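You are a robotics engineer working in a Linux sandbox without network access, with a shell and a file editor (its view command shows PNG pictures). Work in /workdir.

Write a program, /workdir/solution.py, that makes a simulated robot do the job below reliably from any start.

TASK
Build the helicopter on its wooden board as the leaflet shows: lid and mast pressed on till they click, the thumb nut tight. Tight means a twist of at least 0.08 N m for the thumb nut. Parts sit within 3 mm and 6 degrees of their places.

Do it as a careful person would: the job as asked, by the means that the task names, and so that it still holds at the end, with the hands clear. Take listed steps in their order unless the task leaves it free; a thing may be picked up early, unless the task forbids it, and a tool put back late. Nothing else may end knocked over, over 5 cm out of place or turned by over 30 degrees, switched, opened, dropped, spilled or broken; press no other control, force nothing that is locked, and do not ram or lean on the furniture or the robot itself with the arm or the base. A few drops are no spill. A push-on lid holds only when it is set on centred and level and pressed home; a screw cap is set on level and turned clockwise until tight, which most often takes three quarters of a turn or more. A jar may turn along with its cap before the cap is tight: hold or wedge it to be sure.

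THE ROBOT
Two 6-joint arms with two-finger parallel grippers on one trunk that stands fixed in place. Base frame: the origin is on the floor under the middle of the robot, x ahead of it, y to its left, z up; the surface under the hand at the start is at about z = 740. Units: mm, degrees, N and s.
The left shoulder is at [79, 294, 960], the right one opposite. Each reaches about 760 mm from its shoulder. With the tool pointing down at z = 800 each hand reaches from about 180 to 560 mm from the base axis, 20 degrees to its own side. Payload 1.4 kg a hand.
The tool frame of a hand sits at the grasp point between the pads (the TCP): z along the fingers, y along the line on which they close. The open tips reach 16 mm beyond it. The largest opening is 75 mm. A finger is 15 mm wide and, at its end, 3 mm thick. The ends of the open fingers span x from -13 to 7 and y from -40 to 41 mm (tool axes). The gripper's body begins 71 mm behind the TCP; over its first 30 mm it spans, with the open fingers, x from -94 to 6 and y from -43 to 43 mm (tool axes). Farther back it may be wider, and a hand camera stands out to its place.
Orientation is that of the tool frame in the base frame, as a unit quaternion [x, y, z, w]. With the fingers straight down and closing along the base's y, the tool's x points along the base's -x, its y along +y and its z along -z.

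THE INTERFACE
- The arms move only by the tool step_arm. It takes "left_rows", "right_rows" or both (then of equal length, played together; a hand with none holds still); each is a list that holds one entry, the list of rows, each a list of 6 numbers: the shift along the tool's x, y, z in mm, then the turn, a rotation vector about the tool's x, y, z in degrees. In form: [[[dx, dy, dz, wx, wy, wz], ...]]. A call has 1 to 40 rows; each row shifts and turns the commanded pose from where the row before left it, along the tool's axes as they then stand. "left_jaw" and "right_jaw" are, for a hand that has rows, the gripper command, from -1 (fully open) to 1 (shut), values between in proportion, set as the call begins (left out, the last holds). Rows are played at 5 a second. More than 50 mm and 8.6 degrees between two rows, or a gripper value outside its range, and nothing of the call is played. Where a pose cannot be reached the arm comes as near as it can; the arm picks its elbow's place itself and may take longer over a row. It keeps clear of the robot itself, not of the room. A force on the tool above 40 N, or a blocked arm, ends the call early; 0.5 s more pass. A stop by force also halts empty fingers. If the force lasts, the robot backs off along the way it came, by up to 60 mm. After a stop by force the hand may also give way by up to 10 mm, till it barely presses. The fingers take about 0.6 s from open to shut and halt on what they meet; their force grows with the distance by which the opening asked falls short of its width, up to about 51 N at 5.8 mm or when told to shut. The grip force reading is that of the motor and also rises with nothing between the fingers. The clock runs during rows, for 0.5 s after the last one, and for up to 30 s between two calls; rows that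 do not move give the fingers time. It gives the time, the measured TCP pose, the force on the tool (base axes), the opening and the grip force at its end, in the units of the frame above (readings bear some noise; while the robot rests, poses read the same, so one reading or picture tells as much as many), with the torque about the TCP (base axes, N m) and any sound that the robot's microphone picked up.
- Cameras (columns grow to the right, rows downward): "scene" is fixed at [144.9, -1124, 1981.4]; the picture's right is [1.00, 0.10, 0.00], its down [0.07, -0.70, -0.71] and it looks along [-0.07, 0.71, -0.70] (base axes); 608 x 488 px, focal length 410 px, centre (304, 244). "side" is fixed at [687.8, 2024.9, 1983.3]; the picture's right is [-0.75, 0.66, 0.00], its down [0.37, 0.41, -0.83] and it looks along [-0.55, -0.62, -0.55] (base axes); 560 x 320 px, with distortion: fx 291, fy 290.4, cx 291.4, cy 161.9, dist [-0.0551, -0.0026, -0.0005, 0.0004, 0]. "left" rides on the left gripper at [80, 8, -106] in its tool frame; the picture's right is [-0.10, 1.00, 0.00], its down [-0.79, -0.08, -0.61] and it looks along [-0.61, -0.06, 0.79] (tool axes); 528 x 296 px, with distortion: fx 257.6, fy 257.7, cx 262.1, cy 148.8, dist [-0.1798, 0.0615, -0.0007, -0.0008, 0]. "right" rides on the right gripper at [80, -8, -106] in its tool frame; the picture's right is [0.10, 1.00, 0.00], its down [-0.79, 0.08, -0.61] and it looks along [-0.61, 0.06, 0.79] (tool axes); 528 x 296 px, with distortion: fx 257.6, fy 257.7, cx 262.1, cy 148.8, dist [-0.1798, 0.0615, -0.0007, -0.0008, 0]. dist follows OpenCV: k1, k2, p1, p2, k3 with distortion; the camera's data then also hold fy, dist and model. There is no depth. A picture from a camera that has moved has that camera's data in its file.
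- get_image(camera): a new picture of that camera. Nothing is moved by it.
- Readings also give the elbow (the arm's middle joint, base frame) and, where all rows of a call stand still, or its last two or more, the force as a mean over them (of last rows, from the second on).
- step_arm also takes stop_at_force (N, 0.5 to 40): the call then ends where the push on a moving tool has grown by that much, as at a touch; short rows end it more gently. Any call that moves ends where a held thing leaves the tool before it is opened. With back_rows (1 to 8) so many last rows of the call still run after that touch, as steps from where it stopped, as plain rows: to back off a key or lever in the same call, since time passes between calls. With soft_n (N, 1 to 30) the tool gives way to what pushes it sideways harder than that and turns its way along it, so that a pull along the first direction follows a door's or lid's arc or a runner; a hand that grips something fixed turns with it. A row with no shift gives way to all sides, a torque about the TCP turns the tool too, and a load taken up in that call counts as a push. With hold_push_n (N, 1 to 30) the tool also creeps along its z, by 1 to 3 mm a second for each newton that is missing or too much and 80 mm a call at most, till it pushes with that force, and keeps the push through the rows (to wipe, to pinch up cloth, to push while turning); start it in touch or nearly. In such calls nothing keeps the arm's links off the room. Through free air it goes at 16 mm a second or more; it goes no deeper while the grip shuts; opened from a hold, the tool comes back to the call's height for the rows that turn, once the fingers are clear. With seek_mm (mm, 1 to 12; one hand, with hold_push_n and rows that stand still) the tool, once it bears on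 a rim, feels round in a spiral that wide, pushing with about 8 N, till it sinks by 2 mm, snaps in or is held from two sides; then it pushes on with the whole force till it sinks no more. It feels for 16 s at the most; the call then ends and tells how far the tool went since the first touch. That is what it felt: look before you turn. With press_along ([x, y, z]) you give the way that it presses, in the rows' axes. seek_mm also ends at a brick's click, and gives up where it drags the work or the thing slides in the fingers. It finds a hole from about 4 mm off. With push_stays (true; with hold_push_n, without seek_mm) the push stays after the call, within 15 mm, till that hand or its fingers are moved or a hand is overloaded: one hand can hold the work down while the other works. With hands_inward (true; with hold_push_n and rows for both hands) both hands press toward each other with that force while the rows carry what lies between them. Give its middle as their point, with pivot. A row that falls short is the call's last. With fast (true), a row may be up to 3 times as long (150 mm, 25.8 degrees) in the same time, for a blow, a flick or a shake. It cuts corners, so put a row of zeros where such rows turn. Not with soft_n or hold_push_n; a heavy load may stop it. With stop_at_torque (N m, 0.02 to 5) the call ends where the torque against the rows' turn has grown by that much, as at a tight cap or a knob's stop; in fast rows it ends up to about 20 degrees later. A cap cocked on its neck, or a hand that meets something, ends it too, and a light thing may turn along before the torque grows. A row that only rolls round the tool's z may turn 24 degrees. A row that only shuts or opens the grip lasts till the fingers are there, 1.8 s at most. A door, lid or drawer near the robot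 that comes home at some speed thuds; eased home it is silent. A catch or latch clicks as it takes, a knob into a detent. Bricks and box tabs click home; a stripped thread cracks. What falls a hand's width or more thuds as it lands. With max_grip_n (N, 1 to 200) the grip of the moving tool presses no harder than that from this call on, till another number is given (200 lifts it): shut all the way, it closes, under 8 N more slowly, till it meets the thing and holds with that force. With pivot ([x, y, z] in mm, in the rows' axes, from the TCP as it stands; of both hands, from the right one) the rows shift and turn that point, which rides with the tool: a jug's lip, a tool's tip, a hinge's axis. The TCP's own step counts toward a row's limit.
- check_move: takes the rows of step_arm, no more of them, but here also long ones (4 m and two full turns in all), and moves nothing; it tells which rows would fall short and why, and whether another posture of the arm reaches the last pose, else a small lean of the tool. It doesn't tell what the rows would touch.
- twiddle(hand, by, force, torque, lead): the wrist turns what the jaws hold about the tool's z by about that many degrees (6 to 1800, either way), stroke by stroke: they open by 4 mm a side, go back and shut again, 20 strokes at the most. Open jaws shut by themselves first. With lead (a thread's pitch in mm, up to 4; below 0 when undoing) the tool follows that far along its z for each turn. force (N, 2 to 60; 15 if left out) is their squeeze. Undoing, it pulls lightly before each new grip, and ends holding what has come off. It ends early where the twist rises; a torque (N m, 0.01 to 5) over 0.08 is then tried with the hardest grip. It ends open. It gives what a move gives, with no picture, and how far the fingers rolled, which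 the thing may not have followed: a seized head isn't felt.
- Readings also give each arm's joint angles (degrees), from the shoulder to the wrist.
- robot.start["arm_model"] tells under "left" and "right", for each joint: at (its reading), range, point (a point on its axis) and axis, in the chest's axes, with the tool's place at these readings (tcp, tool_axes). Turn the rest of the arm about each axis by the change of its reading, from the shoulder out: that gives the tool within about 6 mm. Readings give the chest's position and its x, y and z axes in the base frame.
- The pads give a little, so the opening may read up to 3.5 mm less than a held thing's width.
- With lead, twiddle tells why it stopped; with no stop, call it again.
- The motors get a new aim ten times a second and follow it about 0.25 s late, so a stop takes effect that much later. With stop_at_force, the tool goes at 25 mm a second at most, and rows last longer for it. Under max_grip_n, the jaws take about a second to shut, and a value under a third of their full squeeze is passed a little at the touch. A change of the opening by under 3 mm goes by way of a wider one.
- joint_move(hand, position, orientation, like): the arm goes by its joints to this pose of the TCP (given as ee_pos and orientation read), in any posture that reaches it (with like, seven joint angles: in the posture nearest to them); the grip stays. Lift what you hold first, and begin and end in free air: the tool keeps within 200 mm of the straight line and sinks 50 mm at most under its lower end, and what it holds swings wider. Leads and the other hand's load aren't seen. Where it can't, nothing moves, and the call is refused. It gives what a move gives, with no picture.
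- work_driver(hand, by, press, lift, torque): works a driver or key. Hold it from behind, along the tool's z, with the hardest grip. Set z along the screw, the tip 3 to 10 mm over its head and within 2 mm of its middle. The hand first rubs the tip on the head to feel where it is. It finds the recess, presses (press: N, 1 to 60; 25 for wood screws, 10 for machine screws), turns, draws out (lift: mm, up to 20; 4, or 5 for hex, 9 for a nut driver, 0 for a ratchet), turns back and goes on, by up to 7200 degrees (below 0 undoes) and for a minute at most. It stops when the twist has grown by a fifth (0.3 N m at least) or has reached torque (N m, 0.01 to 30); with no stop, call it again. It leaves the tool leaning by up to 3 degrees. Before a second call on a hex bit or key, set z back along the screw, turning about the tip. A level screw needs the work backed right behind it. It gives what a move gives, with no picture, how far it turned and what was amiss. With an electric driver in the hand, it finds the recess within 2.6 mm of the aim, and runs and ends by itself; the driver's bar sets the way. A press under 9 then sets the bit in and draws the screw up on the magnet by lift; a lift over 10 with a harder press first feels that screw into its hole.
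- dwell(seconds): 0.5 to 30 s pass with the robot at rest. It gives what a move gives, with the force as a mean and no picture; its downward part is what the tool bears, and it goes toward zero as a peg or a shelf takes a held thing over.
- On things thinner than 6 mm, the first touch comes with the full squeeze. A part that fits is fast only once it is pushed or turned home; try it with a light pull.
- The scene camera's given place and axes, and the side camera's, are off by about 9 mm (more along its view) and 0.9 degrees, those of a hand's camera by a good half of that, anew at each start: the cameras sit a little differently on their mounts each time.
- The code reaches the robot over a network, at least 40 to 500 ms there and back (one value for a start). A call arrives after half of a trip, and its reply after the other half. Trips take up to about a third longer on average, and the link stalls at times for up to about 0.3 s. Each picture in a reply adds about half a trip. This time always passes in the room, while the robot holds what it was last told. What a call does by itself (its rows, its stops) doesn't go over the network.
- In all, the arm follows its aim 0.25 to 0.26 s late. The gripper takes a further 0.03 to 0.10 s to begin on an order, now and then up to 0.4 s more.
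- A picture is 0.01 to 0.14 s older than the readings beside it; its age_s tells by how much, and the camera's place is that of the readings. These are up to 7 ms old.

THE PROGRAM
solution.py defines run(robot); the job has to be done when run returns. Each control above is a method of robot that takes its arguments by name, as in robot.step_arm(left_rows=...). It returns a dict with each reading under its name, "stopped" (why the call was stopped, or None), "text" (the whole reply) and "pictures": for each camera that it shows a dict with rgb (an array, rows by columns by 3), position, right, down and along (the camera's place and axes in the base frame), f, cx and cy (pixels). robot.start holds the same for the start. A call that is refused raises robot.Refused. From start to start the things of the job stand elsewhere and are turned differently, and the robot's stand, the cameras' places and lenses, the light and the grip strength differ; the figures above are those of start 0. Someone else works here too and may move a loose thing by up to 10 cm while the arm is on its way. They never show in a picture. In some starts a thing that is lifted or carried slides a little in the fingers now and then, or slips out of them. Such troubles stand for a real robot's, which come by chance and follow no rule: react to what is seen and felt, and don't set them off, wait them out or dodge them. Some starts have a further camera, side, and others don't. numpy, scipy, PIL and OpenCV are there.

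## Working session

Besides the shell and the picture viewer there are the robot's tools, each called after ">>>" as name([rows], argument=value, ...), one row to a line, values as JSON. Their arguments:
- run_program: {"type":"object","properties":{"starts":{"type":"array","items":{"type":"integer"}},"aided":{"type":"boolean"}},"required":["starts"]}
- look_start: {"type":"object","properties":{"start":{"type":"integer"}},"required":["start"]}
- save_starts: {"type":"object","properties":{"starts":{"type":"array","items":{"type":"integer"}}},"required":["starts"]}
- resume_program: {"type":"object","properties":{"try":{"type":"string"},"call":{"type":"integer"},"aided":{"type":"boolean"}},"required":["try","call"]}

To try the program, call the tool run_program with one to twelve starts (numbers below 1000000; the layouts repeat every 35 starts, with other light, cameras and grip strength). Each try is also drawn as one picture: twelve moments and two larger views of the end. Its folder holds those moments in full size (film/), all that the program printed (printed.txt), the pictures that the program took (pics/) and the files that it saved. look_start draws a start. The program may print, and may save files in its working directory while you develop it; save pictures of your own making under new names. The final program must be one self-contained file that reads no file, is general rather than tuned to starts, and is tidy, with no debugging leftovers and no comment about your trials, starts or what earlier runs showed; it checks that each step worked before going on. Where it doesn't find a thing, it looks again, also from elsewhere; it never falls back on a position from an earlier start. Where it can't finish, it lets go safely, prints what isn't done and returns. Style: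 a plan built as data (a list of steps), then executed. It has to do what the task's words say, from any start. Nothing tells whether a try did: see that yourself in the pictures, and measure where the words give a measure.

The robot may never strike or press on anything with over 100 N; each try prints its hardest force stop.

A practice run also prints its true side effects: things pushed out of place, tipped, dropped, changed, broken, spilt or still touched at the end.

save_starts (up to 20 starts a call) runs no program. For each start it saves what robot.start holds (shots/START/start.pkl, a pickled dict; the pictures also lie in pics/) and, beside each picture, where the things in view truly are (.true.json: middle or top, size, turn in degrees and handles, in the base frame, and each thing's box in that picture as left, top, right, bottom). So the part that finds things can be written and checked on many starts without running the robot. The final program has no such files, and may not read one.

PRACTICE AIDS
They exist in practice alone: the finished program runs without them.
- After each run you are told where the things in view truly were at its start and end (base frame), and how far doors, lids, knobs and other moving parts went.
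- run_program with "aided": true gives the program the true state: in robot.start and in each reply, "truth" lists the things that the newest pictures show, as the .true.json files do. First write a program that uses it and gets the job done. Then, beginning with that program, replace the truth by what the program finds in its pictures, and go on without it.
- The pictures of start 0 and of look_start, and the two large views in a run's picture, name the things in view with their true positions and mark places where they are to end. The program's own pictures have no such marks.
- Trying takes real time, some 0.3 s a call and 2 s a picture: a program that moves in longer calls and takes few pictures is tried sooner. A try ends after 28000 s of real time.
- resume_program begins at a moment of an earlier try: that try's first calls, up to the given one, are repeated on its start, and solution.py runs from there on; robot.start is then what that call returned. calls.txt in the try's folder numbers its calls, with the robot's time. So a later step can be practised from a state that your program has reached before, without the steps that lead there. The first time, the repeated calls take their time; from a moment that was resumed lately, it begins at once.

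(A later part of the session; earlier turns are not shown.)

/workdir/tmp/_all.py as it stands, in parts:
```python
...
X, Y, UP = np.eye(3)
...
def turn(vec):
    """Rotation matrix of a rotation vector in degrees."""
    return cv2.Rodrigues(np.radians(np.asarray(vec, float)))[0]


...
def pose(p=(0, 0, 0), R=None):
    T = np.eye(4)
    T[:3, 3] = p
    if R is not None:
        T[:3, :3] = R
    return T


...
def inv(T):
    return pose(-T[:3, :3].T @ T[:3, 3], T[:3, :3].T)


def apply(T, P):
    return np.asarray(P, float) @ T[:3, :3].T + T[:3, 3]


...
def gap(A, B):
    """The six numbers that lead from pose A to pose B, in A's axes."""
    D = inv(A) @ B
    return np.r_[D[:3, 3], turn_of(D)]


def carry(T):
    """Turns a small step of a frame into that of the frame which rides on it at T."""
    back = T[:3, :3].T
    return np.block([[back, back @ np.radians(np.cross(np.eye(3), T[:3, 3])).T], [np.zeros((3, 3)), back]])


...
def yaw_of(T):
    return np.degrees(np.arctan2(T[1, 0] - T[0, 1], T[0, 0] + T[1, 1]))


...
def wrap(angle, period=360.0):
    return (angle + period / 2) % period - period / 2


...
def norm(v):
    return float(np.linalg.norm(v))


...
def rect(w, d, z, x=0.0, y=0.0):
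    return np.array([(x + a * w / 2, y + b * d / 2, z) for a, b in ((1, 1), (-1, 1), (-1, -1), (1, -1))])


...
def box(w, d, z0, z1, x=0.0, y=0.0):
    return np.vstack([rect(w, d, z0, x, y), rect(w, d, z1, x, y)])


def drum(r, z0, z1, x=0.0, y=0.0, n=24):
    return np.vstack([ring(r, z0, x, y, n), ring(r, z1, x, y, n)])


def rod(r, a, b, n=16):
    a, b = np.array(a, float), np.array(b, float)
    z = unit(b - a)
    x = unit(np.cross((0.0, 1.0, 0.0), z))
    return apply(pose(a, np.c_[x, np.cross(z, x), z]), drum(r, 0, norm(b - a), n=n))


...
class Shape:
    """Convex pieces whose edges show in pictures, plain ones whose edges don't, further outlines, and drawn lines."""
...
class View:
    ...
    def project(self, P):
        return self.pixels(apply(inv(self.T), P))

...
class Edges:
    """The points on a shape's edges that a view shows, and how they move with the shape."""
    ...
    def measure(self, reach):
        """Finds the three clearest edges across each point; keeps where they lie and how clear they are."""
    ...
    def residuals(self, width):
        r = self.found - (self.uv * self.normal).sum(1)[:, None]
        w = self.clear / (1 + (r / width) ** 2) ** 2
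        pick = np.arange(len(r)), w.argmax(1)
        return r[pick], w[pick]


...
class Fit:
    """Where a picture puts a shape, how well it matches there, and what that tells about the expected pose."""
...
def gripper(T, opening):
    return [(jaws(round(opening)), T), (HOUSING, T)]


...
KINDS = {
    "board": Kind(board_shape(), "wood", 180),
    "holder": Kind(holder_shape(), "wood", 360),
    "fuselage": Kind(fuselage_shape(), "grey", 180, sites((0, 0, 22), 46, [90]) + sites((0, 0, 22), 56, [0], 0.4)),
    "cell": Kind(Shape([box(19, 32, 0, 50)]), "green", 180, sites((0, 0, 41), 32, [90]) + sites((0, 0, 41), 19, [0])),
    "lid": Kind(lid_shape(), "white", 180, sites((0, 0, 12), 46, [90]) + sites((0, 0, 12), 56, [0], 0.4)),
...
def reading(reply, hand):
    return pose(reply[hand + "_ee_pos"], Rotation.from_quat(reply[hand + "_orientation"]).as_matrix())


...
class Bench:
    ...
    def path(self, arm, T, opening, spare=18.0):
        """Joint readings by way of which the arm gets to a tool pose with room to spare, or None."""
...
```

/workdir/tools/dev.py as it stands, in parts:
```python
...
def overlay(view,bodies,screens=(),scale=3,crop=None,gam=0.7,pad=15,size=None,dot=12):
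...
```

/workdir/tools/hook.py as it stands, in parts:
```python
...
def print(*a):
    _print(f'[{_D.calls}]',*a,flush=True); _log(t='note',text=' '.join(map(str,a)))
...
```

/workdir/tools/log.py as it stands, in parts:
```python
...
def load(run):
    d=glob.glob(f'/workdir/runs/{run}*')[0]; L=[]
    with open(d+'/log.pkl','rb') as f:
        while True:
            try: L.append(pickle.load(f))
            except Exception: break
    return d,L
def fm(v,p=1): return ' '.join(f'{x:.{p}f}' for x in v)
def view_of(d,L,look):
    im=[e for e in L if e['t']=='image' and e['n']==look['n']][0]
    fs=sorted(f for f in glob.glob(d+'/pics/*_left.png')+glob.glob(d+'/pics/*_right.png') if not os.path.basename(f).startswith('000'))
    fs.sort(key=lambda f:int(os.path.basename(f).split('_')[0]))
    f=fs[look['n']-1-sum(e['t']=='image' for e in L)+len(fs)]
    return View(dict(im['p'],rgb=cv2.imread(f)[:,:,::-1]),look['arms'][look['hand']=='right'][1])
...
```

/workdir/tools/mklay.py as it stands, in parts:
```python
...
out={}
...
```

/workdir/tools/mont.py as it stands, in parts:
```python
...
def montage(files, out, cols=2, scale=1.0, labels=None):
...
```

View /workdir/tmp/m.png

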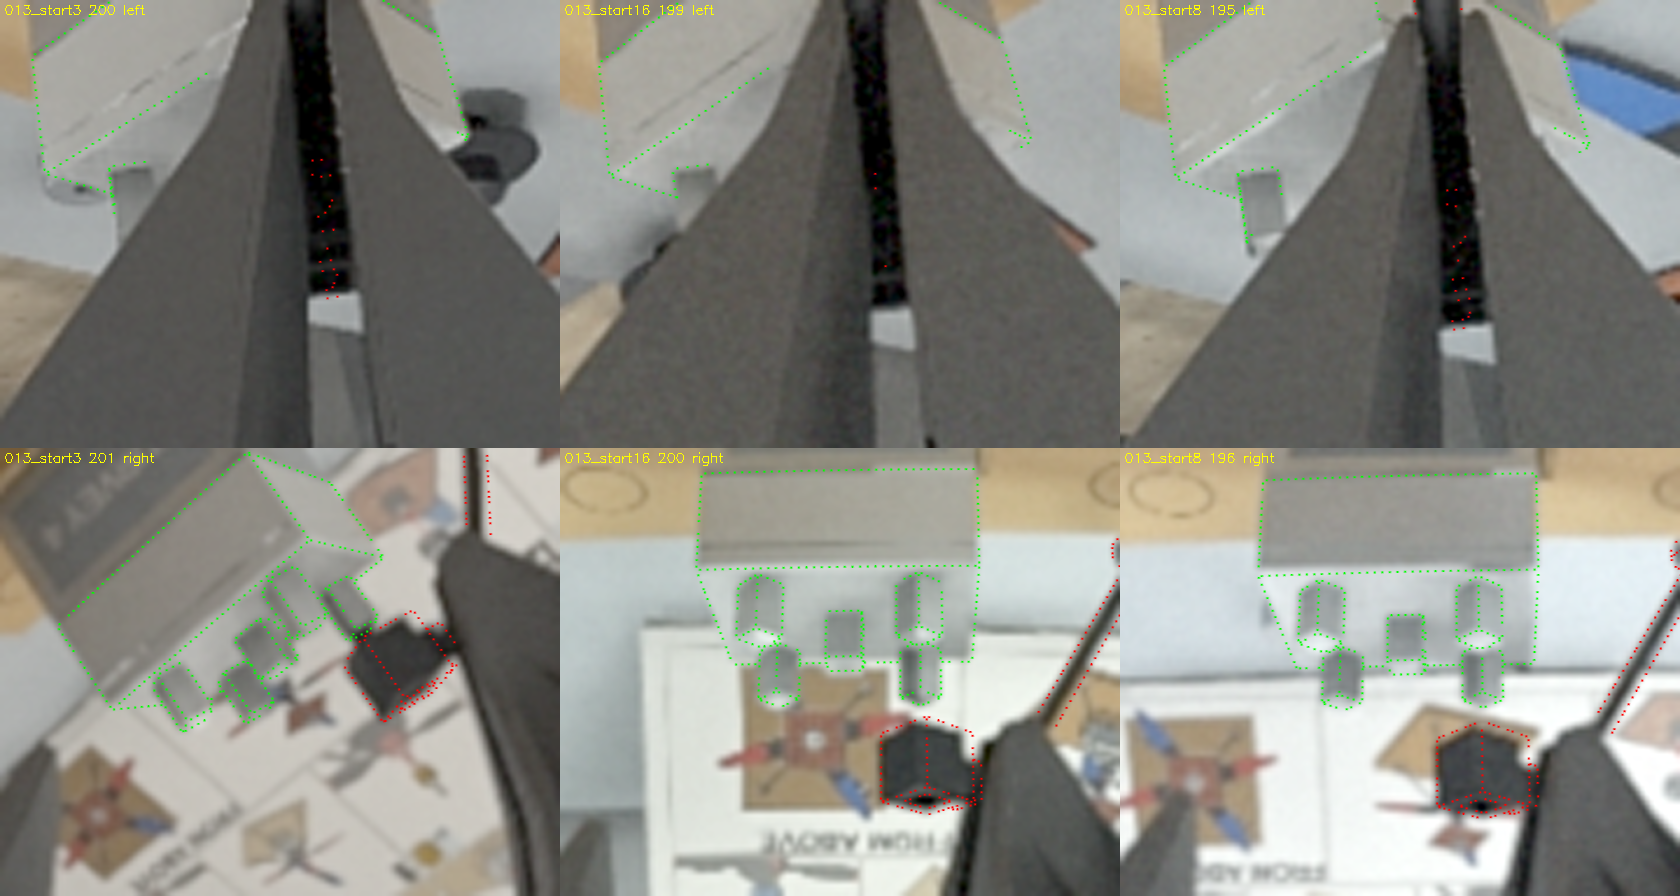

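```bash
cd /workdir; export OMP_NUM_THREADS=1 OPENBLAS_NUM_THREADS=1; cat > tmp/legmiss.py <<'E'
import sys; sys.path.insert(0,'tools')
from log import *
AS=((0,0),(0,0),(1.5,0),(-1.5,0),(0,1.5),(0,-1.5))
pts=[]
for run in ('013_start3','013_start29','013_start8','013_start13','013_start16'):
    d,L=load(run); k=0; step=0; seq=[]; out=[]
    for e in L:
        if e['t']=='miss': seq.append(e['m'])
        if e['t']=='note':
            t=e['text']
            if 4<=step<=7:
                yaw=(-45,-135,45,135)[step-4]
                lid=[x for x in L if x['t']=='look' and x['call']<=e['call']][-1]['things'][3][1]
                a=(turn((0,0,-yaw_of(lid)-yaw))@np.r_[AS[min(k,5)],0])[:2]
                if 'held up' in t:
                    c=[m for m in seq[-4:] if m[2]<seq[-1][2]+1.2][0]; pts.append((run,step,*(c[:2]+a),0)); k+=1; seq=[]
                elif ' ok ' in t or 'does not sit' in t:
                    inside=[m for m in seq[:-1] if m[2]<10.5]
                    print(run,step,'lidyaw',round(yaw_of(lid)),'try',k,t[:22],'inside',[fm(np.r_[m[:2]+a,m[2]]) for m in inside[:3]],'after',fm(seq[-1]))
            if ' ok ' in t: step+=1
            if ' ok ' in t or 'Trouble' in t: k=0; seq=[]
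for run in sorted({p[0] for p in pts}): print(run,' '.join(f'({p[2]:.1f},{p[3]:.1f})' for p in pts if p[0]==run))
E
python tmp/legmiss.py
```

```text
013_start29 4 lidyaw 89 try 5 Trouble: the leg does  inside ['-0.5 -3.3 8.8', '0.3 -4.3 1.0'] after 2.9 -4.9 0.3 3.3 1.9 3.0
013_start8 4 lidyaw 91 try 4 4 leg ok t=647 pics=19 inside ['-2.4 2.7 10.4', '-2.4 2.7 4.9', '-1.5 2.4 4.2'] after -0.1 0.1 0.3 -0.0 -0.3 2.1
013_start8 5 lidyaw 91 try 0 5 leg ok t=735 pics=20 inside ['1.6 0.4 8.2'] after 0.9 0.3 -0.9 0.0 1.1 0.8
013_start8 6 lidyaw 91 try 0 6 leg ok t=787 pics=22 inside ['0.2 0.6 7.3', '-0.2 0.4 4.9'] after -0.1 0.2 0.7 -0.0 -0.1 0.3
013_start8 7 lidyaw 91 try 0 7 leg ok t=836 pics=23 inside ['-1.7 -2.1 6.9', '-2.2 -2.6 1.8'] after -0.3 0.1 0.1 -0.1 0.4 -3.2
013_start13 4 lidyaw 90 try 0 4 leg ok t=383 pics=72 inside ['-0.1 -0.4 9.9', '-0.3 -0.3 6.4', '-0.2 -0.2 -1.2'] after -0.7 -0.2 -1.4 0.1 -0.0 0.3
013_start13 5 lidyaw 90 try 1 5 leg ok t=499 pics=94 inside ['-0.1 0.7 10.5', '-0.1 0.4 9.7', '0.3 0.8 9.0'] after 0.7 -0.3 -0.6 0.1 0.5 -0.3
013_start13 6 lidyaw 90 try 0 6 leg ok t=550 pics=10 inside ['-0.6 0.3 9.2', '-0.7 0.2 7.2'] after 0.0 0.2 -0.4 -0.1 0.1 0.1
013_start13 7 lidyaw 90 try 0 Trouble: the leg does  inside ['-1.7 0.5 9.6', '-3.0 1.1 7.8', '-3.4 3.1 8.3'] after 3.0 5.5 -0.9 -3.7 2.0 -2.2
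013_start13 (2.4,0.4)
013_start16 (-1.5,-0.3) (-0.9,-0.7) (1.5,-1.0) (-1.3,0.6) (-1.0,1.1) (-1.9,-1.9) (-0.7,0.5) (-0.8,-0.3) (0.6,-0.9) (-1.3,1.0) (0.4,1.3) (-2.1,-1.0) (-1.1,-0.2) (-0.3,0.5) (0.2,-1.5) (-1.7,0.9) (0.4,1.0) (-1.8,-1.4) (-0.5,0.2) (-0.4,-0.2) (-0.6,-1.1) (-1.6,0.8) (0.1,1.0) (-1.0,-1.4) (-1.1,-0.2) (-0.5,-0.3) (-0.3,-1.5) (-2.5,1.4) (0.1,1.4) (-1.3,-1.7)
013_start29 (-0.3,0.2) (-0.3,-0.0) (-0.3,-1.6) (-0.3,1.2) (1.5,0.5) (-1.0,-1.2) (0.1,-0.3) (0.1,-0.1) (-0.4,-2.1) (-1.1,1.1) (1.0,1.2) (-0.6,-1.7) (-0.5,0.1) (0.7,-0.1) (-0.7,-1.8) (-0.5,0.6) (1.8,2.1) (-0.7,0.7) (-0.9,-1.0) (1.0,-2.6) (-1.1,1.0) (1.7,1.1) (-0.6,-3.8)
013_start3 (-0.5,-0.7) (-1.3,0.6) (-0.7,-1.1) (-2.3,2.2) (0.8,0.6) (-1.9,-2.1) (-1.2,0.7) (-1.4,0.4) (0.8,-3.1) (-2.2,2.4) (-0.3,1.1) (-0.8,-2.7) (-0.9,-0.7) (-0.8,-0.3) (1.2,-1.7) (-1.3,0.6) (-0.1,1.0) (-1.9,-1.8) (-0.9,0.3) (-1.1,0.5) (1.2,-1.8) (-0.8,-0.7) (0.5,0.6) (-1.7,-2.1) (-1.9,-0.3) (-0.1,0.2) (0.1,-1.7) (-2.0,0.7) (0.3,0.9) (-2.1,-1.9)
013_start8 (-0.9,-0.2) (1.1,-0.4) (0.3,-0.9) (-2.3,1.6) (-0.3,0.7) (-2.1,-0.9) (-0.5,0.2) (-0.6,0.3) (0.3,-1.0) (-1.5,0.6) (-0.3,1.0) (-1.4,-1.9) (-0.8,-0.8) (0.4,-0.5) (0.5,-0.8) (-0.9,0.1) (0.1,0.7) (-0.6,-1.0) (-0.9,-0.0) (-0.5,-0.1) (0.2,-2.4) (-2.5,0.4) (-1.4,3.1) (-1.5,-0.8) (-1.4,-0.8) (-0.5,1.2) (0.1,-1.5) (0.1,0.7)
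```

```bash
cd /workdir; export OMP_NUM_THREADS=1 OPENBLAS_NUM_THREADS=1; cat > tmp/legtrue.py <<'E'
import sys; sys.path.insert(0,'tools')
from log import *
for run in ('012_start3','013_start3','013_start29','013_start8','013_start13','013_start16'):
    d,L=load(run); ims={e['n']:e for e in L if e['t']=='image'}; acc=collections.defaultdict(list)
    for e in L:
        if e['t']!='look' or not ims[e['n']].get('truth'): continue
        tr=ims[e['n']]['truth']; lid=e['things'][3][1]
        tl=[t for t in tr if t['name']=='fuselage lid']
        if not e['things'][3][3]: continue
        if tl: acc['lid'].append(np.r_[np.array(tl[0]['centre'])-apply(lid,(0,0,16.9)),wrap(tl[0]['yaw']-yaw_of(lid),180)])
        for i in range(13,17):
            T=e['things'][i][1]; c=apply(T,(44.3,0,49))
            t=[t for t in tr if t['name']=='landing leg' and norm(np.array(t['centre'])-c)<9]
            if t:
                where='holder' if T[2,3]<742 else 'built' if e['things'][i][3] else 'hover' if norm(T[:2,3]-lid[:2,3])<30 and T[2,3]<782 else None
                if where: acc[where,i,int(round(yaw_of(T)/45)*45) if where!='holder' else 0].append(np.r_[T[:3,:3].T@(np.array(t[0]['centre'])-c),wrap(t[0]['yaw']-yaw_of(T))])
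    print(run)
    for k,v in acc.items():
        if k[0]!='holder' or k[1]==13: print('   ',k,len(v),fm(np.mean(v,0)),'sd',fm(np.std(v,0)))
E
python tmp/legtrue.py
```

```text
012_start3
    lid 14 0.5 0.0 -0.0 0.2 sd 0.0 0.0 0.0 0.0
    ('holder', 13, 0) 14 0.8 0.2 -0.1 0.3 sd 0.9 0.2 0.0 0.0
    ('hover', 16, 45) 6 0.1 -1.0 -1.5 1.7 sd 0.3 0.2 0.4 1.2
    ('built', 16, 45) 3 0.1 -0.8 -1.0 0.1 sd 0.0 0.0 0.0 0.0
013_start3
    lid 134 -0.1 -0.2 0.2 0.1 sd 0.1 0.4 0.1 0.0
    ('holder', 13, 0) 134 1.5 0.5 -0.3 0.0 sd 0.0 0.1 0.0 0.0
    ('hover', 16, 45) 77 0.9 -2.3 -1.1 10.0 sd 0.3 0.4 0.3 1.4
013_start29
    lid 115 0.4 -0.1 -0.2 0.6 sd 0.0 0.1 0.0 0.1
    ('holder', 13, 0) 115 1.7 3.1 -0.5 -0.3 sd 1.4 0.5 0.0 0.3
    ('hover', 16, 45) 56 -0.8 -3.4 -1.4 11.0 sd 2.8 0.8 0.5 4.0
    ('hover', 15, 45) 15 2.0 -3.8 -1.4 17.3 sd 0.5 0.6 1.0 0.7
013_start8
    lid 224 -0.4 0.5 -0.3 -0.3 sd 0.1 0.0 0.1 0.4
    ('holder', 13, 0) 163 1.2 2.3 -0.5 -0.5 sd 0.1 0.5 0.1 0.2
    ('hover', 16, 45) 68 0.9 -1.1 -1.8 6.5 sd 0.4 0.3 0.3 1.4
    ('built', 16, 45) 92 0.1 0.1 -1.2 -0.3 sd 0.0 0.0 0.1 0.1
    ('hover', 15, -45) 4 -2.6 -0.0 -1.9 -0.0 sd 1.1 0.5 1.9 0.8
    ('built', 15, -45) 75 -1.0 -0.8 -0.8 -0.7 sd 0.5 0.5 0.0 0.6
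    ('hover', 14, 135) 6 0.4 0.1 -1.4 -0.4 sd 0.2 0.2 0.2 0.4
    ('built', 14, 135) 63 0.8 -0.0 -1.5 0.2 sd 0.3 0.3 0.0 0.0
    ('hover', 13, -135) 4 0.0 0.2 -2.0 -1.9 sd 0.5 0.7 0.2 2.6
    ('built', 13, -135) 51 -0.2 -0.5 -1.3 0.7 sd 0.1 0.0 0.1 0.0
013_start13
    lid 59 -0.1 0.0 -0.5 -0.1 sd 0.1 0.0 0.1 0.0
    ('holder', 13, 0) 48 0.3 1.0 -0.1 -0.4 sd 0.7 0.2 0.0 0.2
    ('hover', 16, 45) 4 0.4 -0.2 -0.3 0.3 sd 0.5 0.1 0.3 0.7
    ('built', 16, 45) 47 -0.1 -0.3 -1.2 0.2 sd 0.2 0.3 0.1 0.5
    ('hover', 15, -45) 8 0.6 0.4 -1.0 -0.4 sd 0.3 0.3 0.7 0.4
    ('built', 15, -45) 25 0.5 0.5 -0.4 0.8 sd 0.2 0.3 0.1 0.3
    ('hover', 14, 135) 4 -0.1 -0.1 -1.9 -0.1 sd 0.2 0.0 0.6 0.1
    ('built', 14, 135) 13 -0.4 -0.2 -1.5 -0.3 sd 0.0 0.1 0.0 0.1
    ('hover', 13, -135) 4 -0.4 1.5 0.6 -8.4 sd 1.5 0.3 1.1 0.5
013_start16
    lid 134 -0.3 -0.4 0.1 -0.1 sd 0.0 0.4 0.0 0.0
    ('holder', 13, 0) 134 1.5 1.7 -0.4 0.1 sd 0.1 0.2 0.0 0.0
    ('hover', 16, 45) 78 2.3 -1.9 -2.6 9.1 sd 0.5 0.4 0.7 1.3
```

```bash
cd /workdir; export OMP_NUM_THREADS=1 OPENBLAS_NUM_THREADS=1; cat > tmp/legtrue2.py <<'E'
import sys; sys.path.insert(0,'tools')
from log import *
for run,lo,hi in (('012_start3',218,249),('013_start3',162,226),('013_start29',164,222),('013_start8',162,221),('013_start16',166,225),('013_start13',175,340)):
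    d,L=load(run); ims={e['n']:e for e in L if e['t']=='image'}; out=[]
    for e in L:
        if e['t']=='note' and lo<=e['call']<=hi: out.append('|'+e['text'][:8].replace(' ','')+(e['text'][e['text'].find('tilt'):e['text'].find('relay')] if 'plan' in e['text'] else ''))
        if e['t']!='look' or not ims[e['n']].get('truth') or not lo<=e['call']<=hi: continue
        for i in range(13,17):
            T=e['things'][i][1]; c=apply(T,(44.3,0,49))
            t=[t for t in ims[e['n']]['truth'] if t['name']=='landing leg' and norm(np.array(t['centre'])-c)<12]
            if t and T[2,3]>745 and not e['things'][i][3]: out.append(f"{e['call']}:{wrap(t[0]['yaw']-yaw_of(T)):.0f}")
    print(run,' '.join(out))
E
python tmp/legtrue2.py
```

```text
012_start3 |3lidok |planlegtilt 25 pad [32.  0. 82.]  229:2 |planlegtilt 25 pad [33. -0. 80.]  231:3 233:3 236:2 237:2 239:3 240:3 248:0 249:0 |4legok |planlegtilt 72 pad [32.  0. 82.] 
013_start3 |3lidok |planlegtilt 25 pad [32.  0. 82.]  173:2 175:3 |planlegtilt 25 pad [32. -0. 80.]  177:5 179:5 182:5 183:6 185:6 186:6 |Theleg 197:6 198:6 200:6 201:6 |Theleg 212:7 213:7 215:7 216:7 |Theleg
013_start29 |3lidok |planlegtilt 45 pad [32.  0. 82.]  175:4 177:5 |planlegtilt 44 pad [33.  0. 81.]  179:6 181:7 184:8 185:8 187:8 188:8 |Theleg 202:9 203:9 205:9 206:9 |Theleg 214:10 215:10 217:10 218:10 |Theleg
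013_start8 |3lidok |planlegtilt 25 pad [32.  0. 82.]  171:4 173:4 |planlegtilt 25 pad [32. -0. 81.]  175:4 177:4 180:4 181:4 183:4 184:4 |Theleg 195:6 196:5 198:5 199:5 |Theleg 210:6 211:6 213:6 214:6 |Theleg
013_start16 |3lidok |planlegtilt 25 pad [32.  0. 82.]  175:4 177:4 |planlegtilt 25 pad [32. -0. 81.]  179:5 181:5 184:5 185:6 187:6 188:6 |Theleg 199:6 200:6 202:6 203:6 |Theleg 217:7 218:7 220:7 221:7 |Theleg
013_start13 |3lidok |planlegtilt 56 pad [32.  0. 82.]  186:1 188:1 |planlegtilt 55 pad [34.  2. 84.]  191:1 193:1 196:1 197:1 199:1 200:1 208:-1 209:-0 |4legok |planlegtilt 72 pad [32.  0. 82.]  219:-3 221:-3 223:-3 226:-3 227:-3 229:-3 230:-2 236:-1 |planlegtilt 53 pad [-1. -0. 93.]  238:-0 240:-0 243:-1 244:-1 246:-1 247:-1 |Theleg 255:-0 256:-0 258:-0 259:-0 272:0 273:0 |5legok |planlegtilt 24 pad [ 0.  0. 92.]  283:-0 285:-0 |planlegtilt 24 pad [-0.  0. 93.]  287:-0 289:-0 292:0 293:0 295:0 296:0 303:-0 304:-0 |6legok |planlegtilt 45 pad [32.  0. 82.]  313:-7 315:-7 |planlegtilt 45 pad [31.  0. 83.]  318:-8 320:-8 323:-9 324:-9 326:-8 327:-8 |Trouble: |planlegtilt 21 pad [ 0.  0. 92.] 
```

```bash
cd /workdir; export OMP_NUM_THREADS=1 OPENBLAS_NUM_THREADS=1; cat > tmp/legroll.py <<'E'
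import sys; sys.path.insert(0,'tools')
from log import *
S=pose((25,0,91.5),turn((0,-36.3,0)))
print(S[:3,2])
ims_=[];lab=[]
for run,lo,hi in (('012_start3',228,241),('013_start3',172,187),('013_start29',174,189),('013_start8',170,185),('013_start16',174,189),('013_start13',312,328)):
    d,L=load(run); ims={e['n']:e for e in L if e['t']=='image'}; out=[]; done=False
    for e in L:
        if e['t']!='look' or not ims[e['n']].get('truth') or not lo<=e['call']<=hi: continue
        for i in range(13,17):
            T=e['things'][i][1]; c=apply(T,(44.3,0,49))
            t=[t for t in ims[e['n']]['truth'] if t['name']=='landing leg' and norm(np.array(t['centre'])-c)<12]
            if t and T[2,3]>745 and not e['things'][i][3]:
                v=view_of(d,L,e); k=int(e['hand']=='right'); a=e['arms']
                scr=[(*g,1.5) for g in gripper(a[k][0],a[k][2])[:1]+gripper(a[1-k][0],a[1-k][2])]+[(KINDS[x[0]].shape,x[1],.3) for j,x in enumerate(e['things']) if x[2] and j!=i]
                C=carry(inv(S))*(1,1,1,.5,.5,7); f=Fit(v,KINDS['leg'].shape,T,C@C.T,scr)
                post=np.linalg.inv(np.linalg.inv(C@C.T)+f.info)
                out.append(f"{e['call']}{e['hand'][0]}:{wrap(t[0]['yaw']-yaw_of(T)):.0f}>{wrap(t[0]['yaw']-yaw_of(f.T)):.1f}~{post[5,5]**.5:.1f}(m{f.match:.2f})")
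                if e['call']>=hi-1 and not done and i in e['wanted'] and norm(a[k][0][:3,3]-apply(T,(30,0,80)))>40:
                    done=True; c=v.project(apply(T,(12,0,88))); r=36
                    ims_.append(overlay(v,[(KINDS['leg'].shape,f.T)],scr,crop=tuple(int(x) for x in (c[0]-r,c[1]-r*.8,c[0]+r,c[1]+r*.8)),size=(500,400),dot=14,gam=.5)); lab.append(run)
    print(run,' '.join(out))
montage(ims_,'tmp/m.png',3,1,lab)
E
python tmp/legroll.py
```

```text
[-0.59  0.    0.81]
012_start3 229l:2>0.2~3.2(m0.86) 231l:3>1.9~4.4(m0.88) 233r:3>5.4~2.2(m0.50) 236l:2>2.2~4.4(m0.86) 237r:2>6.2~2.2(m0.49) 239l:3>2.5~4.4(m0.85) 240r:3>6.8~2.1(m0.47)
013_start3 173l:2>1.9~5.5(m0.89) 175l:3>2.9~5.5(m0.88) 177l:5>5.5~4.2(m0.83) 179r:5>7.6~2.2(m0.51) 182l:5>5.9~5.3(m0.83) 183r:6>8.2~2.3(m0.49) 185l:6>5.8~4.6(m0.82) 186r:6>8.1~2.2(m0.48)
013_start29 175l:4>4.9~5.5(m0.87) 177l:5>5.9~5.5(m0.86) 179l:6>9.1~5.3(m0.83) 181r:7>-1.2~1.7(m0.51) 184l:8>11.2~5.2(m0.84) 185r:8>-0.8~1.8(m0.51) 187l:8>11.0~5.2(m0.84) 188r:8>-1.6~1.6(m0.52)
013_start8 171l:4>2.6~4.6(m0.86) 173l:4>3.7~5.5(m0.86) 175l:4>3.8~5.5(m0.83) 177r:4>1.2~1.6(m0.46) 180l:4>4.9~4.9(m0.81) 181r:4>2.3~1.8(m0.43) 183l:4>4.4~4.9(m0.82) 184r:4>2.7~1.9(m0.44)
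013_start16 175l:4>3.6~4.8(m0.92) 177l:4>4.2~4.6(m0.92) 179l:5>5.3~5.6(m0.87) 181r:5>3.9~1.9(m0.46) 184l:5>4.8~5.6(m0.87) 185r:6>4.9~1.8(m0.44) 187l:6>5.7~5.6(m0.87) 188r:6>3.5~1.6(m0.47)
013_start13 313l:-7>-7.1~3.0(m0.73) 315l:-7>-4.7~2.7(m0.70) 318l:-8>-6.6~2.7(m0.67) 320r:-8>-0.0~2.1(m0.38) 323l:-9>-8.3~1.5(m0.70) 324r:-9>1.2~2.0(m0.39) 326l:-8>-17.1~1.1(m0.15) 327r:-8>-2.4~2.6(m0.46)
```

View /workdir/tmp/m.png

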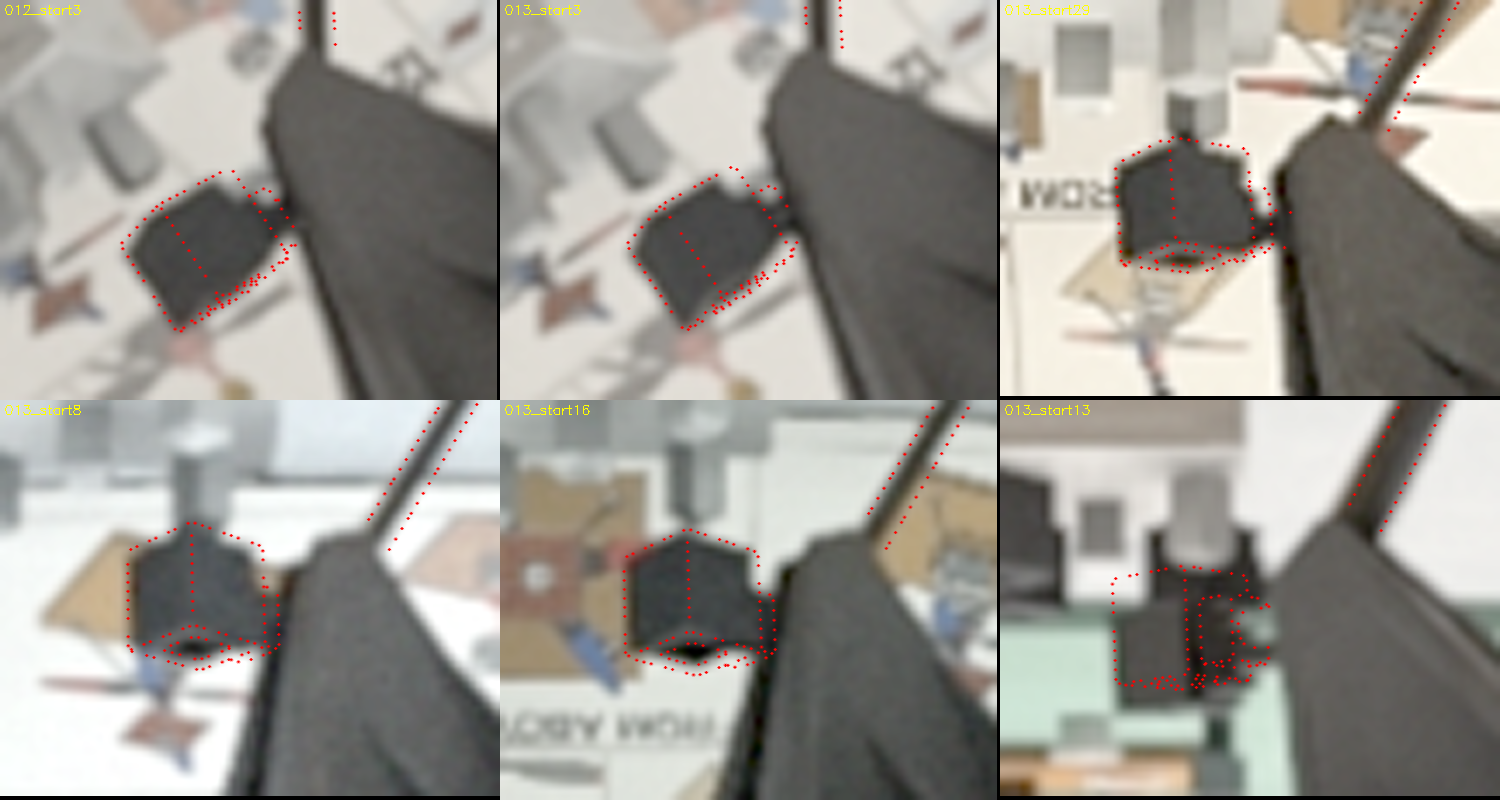

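```bash
cd /workdir; export OMP_NUM_THREADS=1 OPENBLAS_NUM_THREADS=1; cat > tools/shapefit.py <<'E'
"""shapefit.py name run,run,.. : refines a shape's default parameters on logged pictures"""
import sys,inspect; sys.path.insert(0,'/workdir/tools')
from log import *
def gather(name,runs,maxd=200,most=40,held=None,minseen=120):
    data=[]
    for run in runs:
        d,L=load(run); last={}
        oks={(e['n'],e['i']):e for e in L if e['t']=='fit' and e['ok'] and e['name']==name}
        for e in L:
            if e['t']!='look': continue
            k=int(e['hand']=='right'); a=e['arms']
            for i,t in enumerate(e['things']):
                f=oks.get((e['n'],i))
                if not f or f['seen']<minseen: continue
                c=apply(inv(a[k][1])@t[1],(0,0,KINDS[name].socket+8))
                if norm(c)>maxd or (held is False and t[1][2,3]>745 and not t[3]): continue
                if any(norm(gap(x,inv(a[k][1])@t[1]))<14 for x in last.get(i,[])): continue
                last.setdefault(i,[]).append(inv(a[k][1])@t[1]); data.append((run,d,L,e,i,norm(c)))
    rng=np.random.default_rng(0); out=[]
    for j in rng.permutation(len(data))[:most]:
        run,d,L,e,i,dist=data[j]; k=int(e['hand']=='right'); a=e['arms']; v=view_of(d,L,e); T=e['things'][i][1]
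        scr=[(*g,1.5) for g in gripper(a[k][0],a[k][2])[:1]+gripper(a[1-k][0],a[1-k][2])]+[(KINDS[x[0]].shape,x[1],.3) for m,x in enumerate(e['things']) if x[2] and m!=i and norm(x[1][:3,3]-T[:3,3])<130]
        out.append([v,T,scr,f"{run[4:]} {e['call']} d{dist:.0f}"])
    return out
def refine(make,data,names,steps=(.6,.3,.15),sig=(.7,.7,.7,.4,.4,.6)):
    p={k:v.default for k,v in inspect.signature(make).parameters.items()}; D=np.diag(sig)**2
    def score(p):
        s=make(**p); tot=0
        for v,T,scr,_ in data:
            f=Fit(v,s,T,D,scr,start=T)
            if f.seen:
                E=Edges(v,s,f.T,scr); E.measure(1.5); tot+=E.residuals(0.6)[1].mean()
        return tot/len(data)
    best=score(p); print('start',round(best,4),flush=True)
    for st in steps:
        for n in names:
            for sg in (1,-1):
                moved=False
                while True:
                    q=dict(p); q[n]+=sg*st; c=score(q)
                    if c<=best+2e-4: break
                    p,best,moved=q,c,True
                if moved: break
        print(round(best,4),{n:round(p[n],2) for n in names},flush=True)
    return p
E
cat > tmp/legfit.py <<'E'
import sys; sys.path.insert(0,'/workdir/tools')
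from shapefit import *
def leg(side=14.5, hole=7.6, h0=82.0, h1=98.0, neck_w=8.3, neck_x=13.3, z0=86.7, z1=96.3, r=2.8, knee_x=25.0, knee_z=91.5, ankle_x=88.5, ankle_z=5.0, foot_x=88.5, foot_r=7.8, foot_z=3.5):
    knee = (knee_x, 0, knee_z)
    return Shape([box(side, side, h0, h1), box(neck_x - side / 2, neck_w, z0, z1, (neck_x + side / 2) / 2),
                  drum(foot_r, 0, foot_z, foot_x, n=16), rod(r, (neck_x, 0, knee_z), knee), rod(r, knee, (ankle_x, 0, ankle_z))],
                 [], [(rect(hole, hole, h1), UP), (rect(hole, hole, h0), -UP)])
data=gather('leg',['013_start8','013_start13','013_start3','012_start3','013_start16'],185,36,held=False); print(len(data))
p=refine(leg,data,['side','r','knee_x','knee_z','h0','h1','hole','neck_w','neck_x','z0','z1','ankle_x','foot_x','foot_r','foot_z'],(.5,.25))
s=leg(**p); ims=[]
data.sort(key=lambda x:int(x[3].split('d')[-1]))
for v,T,scr,lab in data[:12]:
    f=Fit(v,s,T,np.diag((.7,.7,.7,.4,.4,.6))**2,scr,start=T); c=v.project(apply(T,(10,0,88))); r=38
    ims.append(overlay(v,[(s,f.T)],scr,crop=tuple(int(max(x,0)) for x in (c[0]-r,c[1]-r*.8,c[0]+r,c[1]+r*.8)),size=(400,320),dot=12,gam=.5))
montage(ims,'/workdir/tmp/m.png',4,1,[x[3] for x in data[:12]])
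E
time python tmp/legfit.py; python - <<'E'
import sys; sys.path.insert(0,'tools')
from log import *
for run in ('013_start8','013_start13'):
    d,L=load(run); w=[]
    for e in L:
        if e['t']=='call' and e['name']=='step_arm':
            for h in('left','right'):
                if e['k'].get(h+'_jaw')==1 and 'max_grip_n' in e['k']: w.append(e['r'][h+'_gripper_width'])
    print(run,w)
E
```

```text
34
start 0.4694
0.5036 {'side': 14.0, 'r': 2.8, 'knee_x': 25.0, 'knee_z': 91.5, 'h0': 81.5, 'h1': 98.0, 'hole': 7.1, 'neck_w': 7.8, 'neck_x': 12.8, 'z0': 87.2, 'z1': 95.8, 'ankle_x': 88.5, 'foot_x': 89.0, 'foot_r': 7.8, 'foot_z': 3.5}
0.5052 {'side': 14.0, 'r': 2.8, 'knee_x': 25.0, 'knee_z': 91.25, 'h0': 81.25, 'h1': 98.0, 'hole': 7.1, 'neck_w': 7.8, 'neck_x': 12.8, 'z0': 87.2, 'z1': 95.8, 'ankle_x': 88.5, 'foot_x': 89.0, 'foot_r': 7.8, 'foot_z': 3.25}
013_start8 [55.2, 18.3, 31.6, 45.3, 5.3, 4.7, 13.9, 13.6, 5.3, 6.5, 24.8, 18.3, 24.2, 18.3]
013_start13 [45.4, 18.5, 31.6, 45.4, 4.8, 4.8, 13.7, 13.7, 5.3]
real	0m43.918s
user	0m43.758s
sys	0m0.108s
```

View /workdir/tmp/m.png

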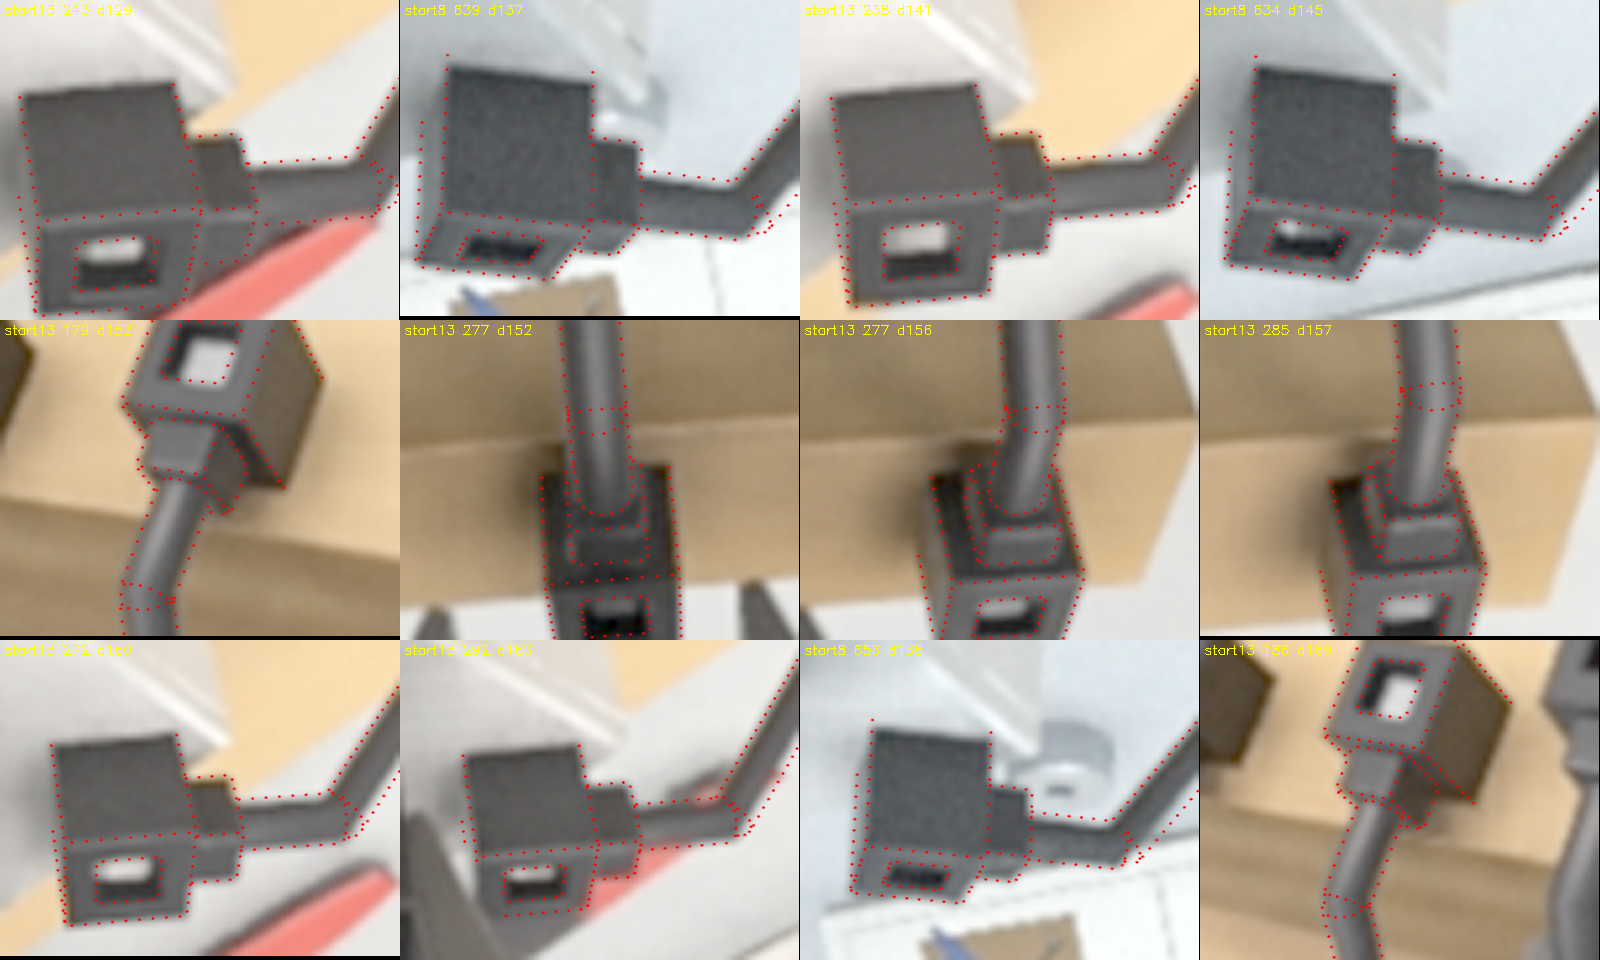

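```bash
cd /workdir; export OMP_NUM_THREADS=1 OPENBLAS_NUM_THREADS=1; cat > tools/trace.py <<'E'
import sys; sys.path.insert(0,'/workdir/tools')
from log import *
d,L=load(sys.argv[1]); a,b=int(sys.argv[2]),int(sys.argv[3]); last=None; out=[]
for e in L:
    if not a<=e['call']<=b: continue
    if e['t']=='call' and e['name']=='step_arm':
        h='left' if 'left_rows' in e['k'] else 'right'; r=e['r']; last=(reading(r,h)[2,3]-e['aims'][h][2,3],r[h+'_ft_force'][2],r.get('heard',''))
    if e['t']=='miss': m=e['m']; out.append(f"{m[2]:.1f}({m[0]:.1f},{m[1]:.1f})l{last[0]:.0f}F{last[1]:.0f}{last[2]}")
    if e['t']=='note' and ('ok' in e['text'] or 'held' in e['text'] or 'Trouble' in e['text']): print(' '.join(out),'=>',e['call'],e['text'][:30],fm(m[3:]) if out else ''); out=[]
E
python tools/trace.py 013_start8 604 901;  python tools/trace.py 013_start13 176 340; python tools/log.py 013_start2 64 113 nf | grep -v True | cut -c1-150
```

```text
16.0(-0.7,0.9)l1F0 15.1(-1.5,-0.3)l0F1 16.3(-0.1,0.1)l1F-1 12.9(-0.3,-0.1)l1F1 10.6(1.8,0.5)l2F1 8.2(1.6,0.4)l3F0 -0.9(0.9,0.3)l1F-1 => 657 5 leg ok t=735 pics=209 cpu=69 0.0 1.1 0.8
16.3(-0.7,-0.6)l2F-1 15.7(-1.0,-0.0)l2F0 14.9(-0.2,0.3)l1F0 12.8(0.0,0.6)l2F-0 10.7(-0.2,0.5)l3F1 7.3(0.2,0.6)l3F1 4.9(-0.2,0.4)l3F1 0.7(-0.1,0.2)l1F-0 => 695 6 leg ok t=787 pics=221 cpu=73 -0.0 -0.1 0.3
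16.1(-0.2,-0.3)l3F1 12.8(0.6,-0.6)l4F3 12.0(-0.0,-0.5)l6F5 6.9(-1.7,-2.1)l3F5 1.8(-2.2,-2.6)l6F8 0.1(-0.3,0.1)l-0F-2 => 727 7 leg ok t=836 pics=233 cpu=77 -0.1 0.4 -3.2
18.7(0.9,-0.1)l-1F0 17.6(-0.7,0.0)l-2F1 14.2(-1.2,-0.2)l-2F1 12.7(-0.4,0.4)l-1F-2 10.2(-0.7,-0.2)l-0F1 0.4(-1.2,-1.5)l-0F3snap 0.3(-1.2,-0.8)l1F4 1.1(0.0,-0.1)l-1F-1 => 764 8 mast ok t=889 pics=244 cpu=8 0.8 0.5 0.4
98.5(-0.7,0.4)l0F-1 95.7(-1.0,-1.0)l-1F1 97.0(-0.4,0.1)l1F-0 93.0(-0.2,-0.4)l0F1 90.2(0.2,-0.8)l1F0 87.9(0.7,0.0)l1F1 78.4(-0.1,0.2)l2F1 67.4(-0.4,-0.1)l1F0 57.2(-0.5,-0.6)l1F0 47.3(0.4,0.2)l1F1 37.8(0.1,-0.0)l1F1 27.7(-0.6,-0.0)l1F0 18.6(-0.2,-0.1)l2F1 6.7(-0.8,-0.5)l0F1 3.5(-0.2,-0.4)l1F-1 2.4(-0.2,-0.3)l-4F-1 => 809 9 red rotor ok t=953 pics=255  1.4 0.5 -0.1
79.8(0.5,0.3)l1F1 76.6(0.8,1.1)l0F2 76.3(1.4,0.9)l3F3 75.4(2.8,-0.7)l5F7pop 64.3(2.1,-0.6)l4F1 51.1(0.9,0.0)l1F1 43.5(1.4,-0.8)l3F2 33.8(1.9,-0.4)l3F1 24.7(1.4,-1.4)l4F1snap 15.3(2.3,-0.5)l5F1 10.3(1.8,-0.9)l5F1 0.9(-0.1,-0.1)l-0F-2 => 845 10 spacer ok t=1008 pics=266 c -0.4 -0.7 0.0
 => 848 Trouble: the blue rotor is not 
64.0(0.3,0.5)l0F1 59.6(0.5,0.2)l-1F2 56.4(0.8,-0.4)l-1F1 51.7(0.9,-0.0)l-3F2 42.2(0.8,0.1)l-2F0 32.7(1.3,-0.4)l-2F1 22.9(1.2,-0.1)l-2F2 13.0(0.8,0.5)l-2F1 4.3(0.6,-0.6)l-0F0 -0.1(1.0,-0.6)l2F4 1.3(0.3,0.3)l-3F-2 => 883 11 blue rotor ok t=1062 pics=2 -1.2 -0.5 -0.2
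13.8(-0.2,0.2)l-0F0 12.0(-0.0,0.1)l0F2 9.9(-0.1,-0.4)l1F2 6.4(-0.3,-0.3)l1F1 -1.2(-0.2,-0.2)l1F2 -1.4(-0.7,-0.2)l-4F-0 => 209 4 leg ok t=383 pics=72 cpu=29 0.1 -0.0 0.3
13.8(-0.2,-0.2)l-3F1 14.6(2.0,-0.4)l-0F1 13.1(1.8,-0.1)l1F1 11.5(2.4,0.4)l3F7 => 251 The leg was held up 11.5 mm ab -0.3 -0.6 0.1
17.2(1.0,0.2)l0F0 16.5(1.6,0.5)l1F0 15.3(-0.7,-0.1)l0F2 10.5(-0.1,0.7)l-1F3 9.7(-0.1,0.4)l1F0 9.0(0.3,0.8)l3F7 -0.6(0.7,-0.3)l-2F1 => 273 5 leg ok t=499 pics=94 cpu=40 0.1 0.5 -0.3
15.0(-0.1,-0.2)l0F1 12.2(-0.0,-0.6)l1F-0 9.2(-0.6,0.3)l1F2 7.2(-0.7,0.2)l2F2 -0.4(0.0,0.2)l-3F-1 => 304 6 leg ok t=550 pics=106 cpu=44 -0.1 0.1 0.1
11.8(-1.6,-0.5)l-3F-0 16.9(-0.1,-0.4)l0F0 14.1(-1.1,0.7)l1F1 10.5(-0.0,0.1)l1F1 9.6(-1.7,0.5)l3F3 7.8(-3.0,1.1)l8F9 8.3(-3.4,3.1)l8F8 -0.9(3.0,5.5)l-2F-1 => 340 Trouble: the leg does not sit  -3.7 2.0 -2.2
73 ## plan cell left cost -2.3 drop 16 tilt 18 pad [-0.  0. 40.] relay None cpu 0
81   l leg15 False m0.24 n30 s1 step 0.1 -0.1 -0.1 0.0 0.0 0.0 sig 0.3 0.5 0.3 0.3 0.2 0.3
84   l leg15 False m0.22 n22 s1 step 0.1 -0.1 -0.0 0.0 0.0 0.0 sig 0.3 0.5 0.3 0.2 0.2 0.3
98 ## 1 cell ok t=144 pics=38 cpu=15
98 ## plan cell left cost 1.8 drop 16 tilt 30 pad [ 0.  0. 41.] relay None cpu 0
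102   l leg15 False m0.14 n160 s1 step 0.3 -0.5 -0.0 0.1 0.0 0.1 sig 0.6 0.8 0.3 0.2 0.2 0.3
102   l lid3 False m0.29 n359 s5 step 1.0 0.1 0.1 -0.0 0.0 -0.0 sig 0.5 0.3 0.2 0.1 0.1 0.2
107 ## plan cell left cost -2.2 drop 16 tilt 31 pad [-0. -0. 41.] relay None cpu 0
```

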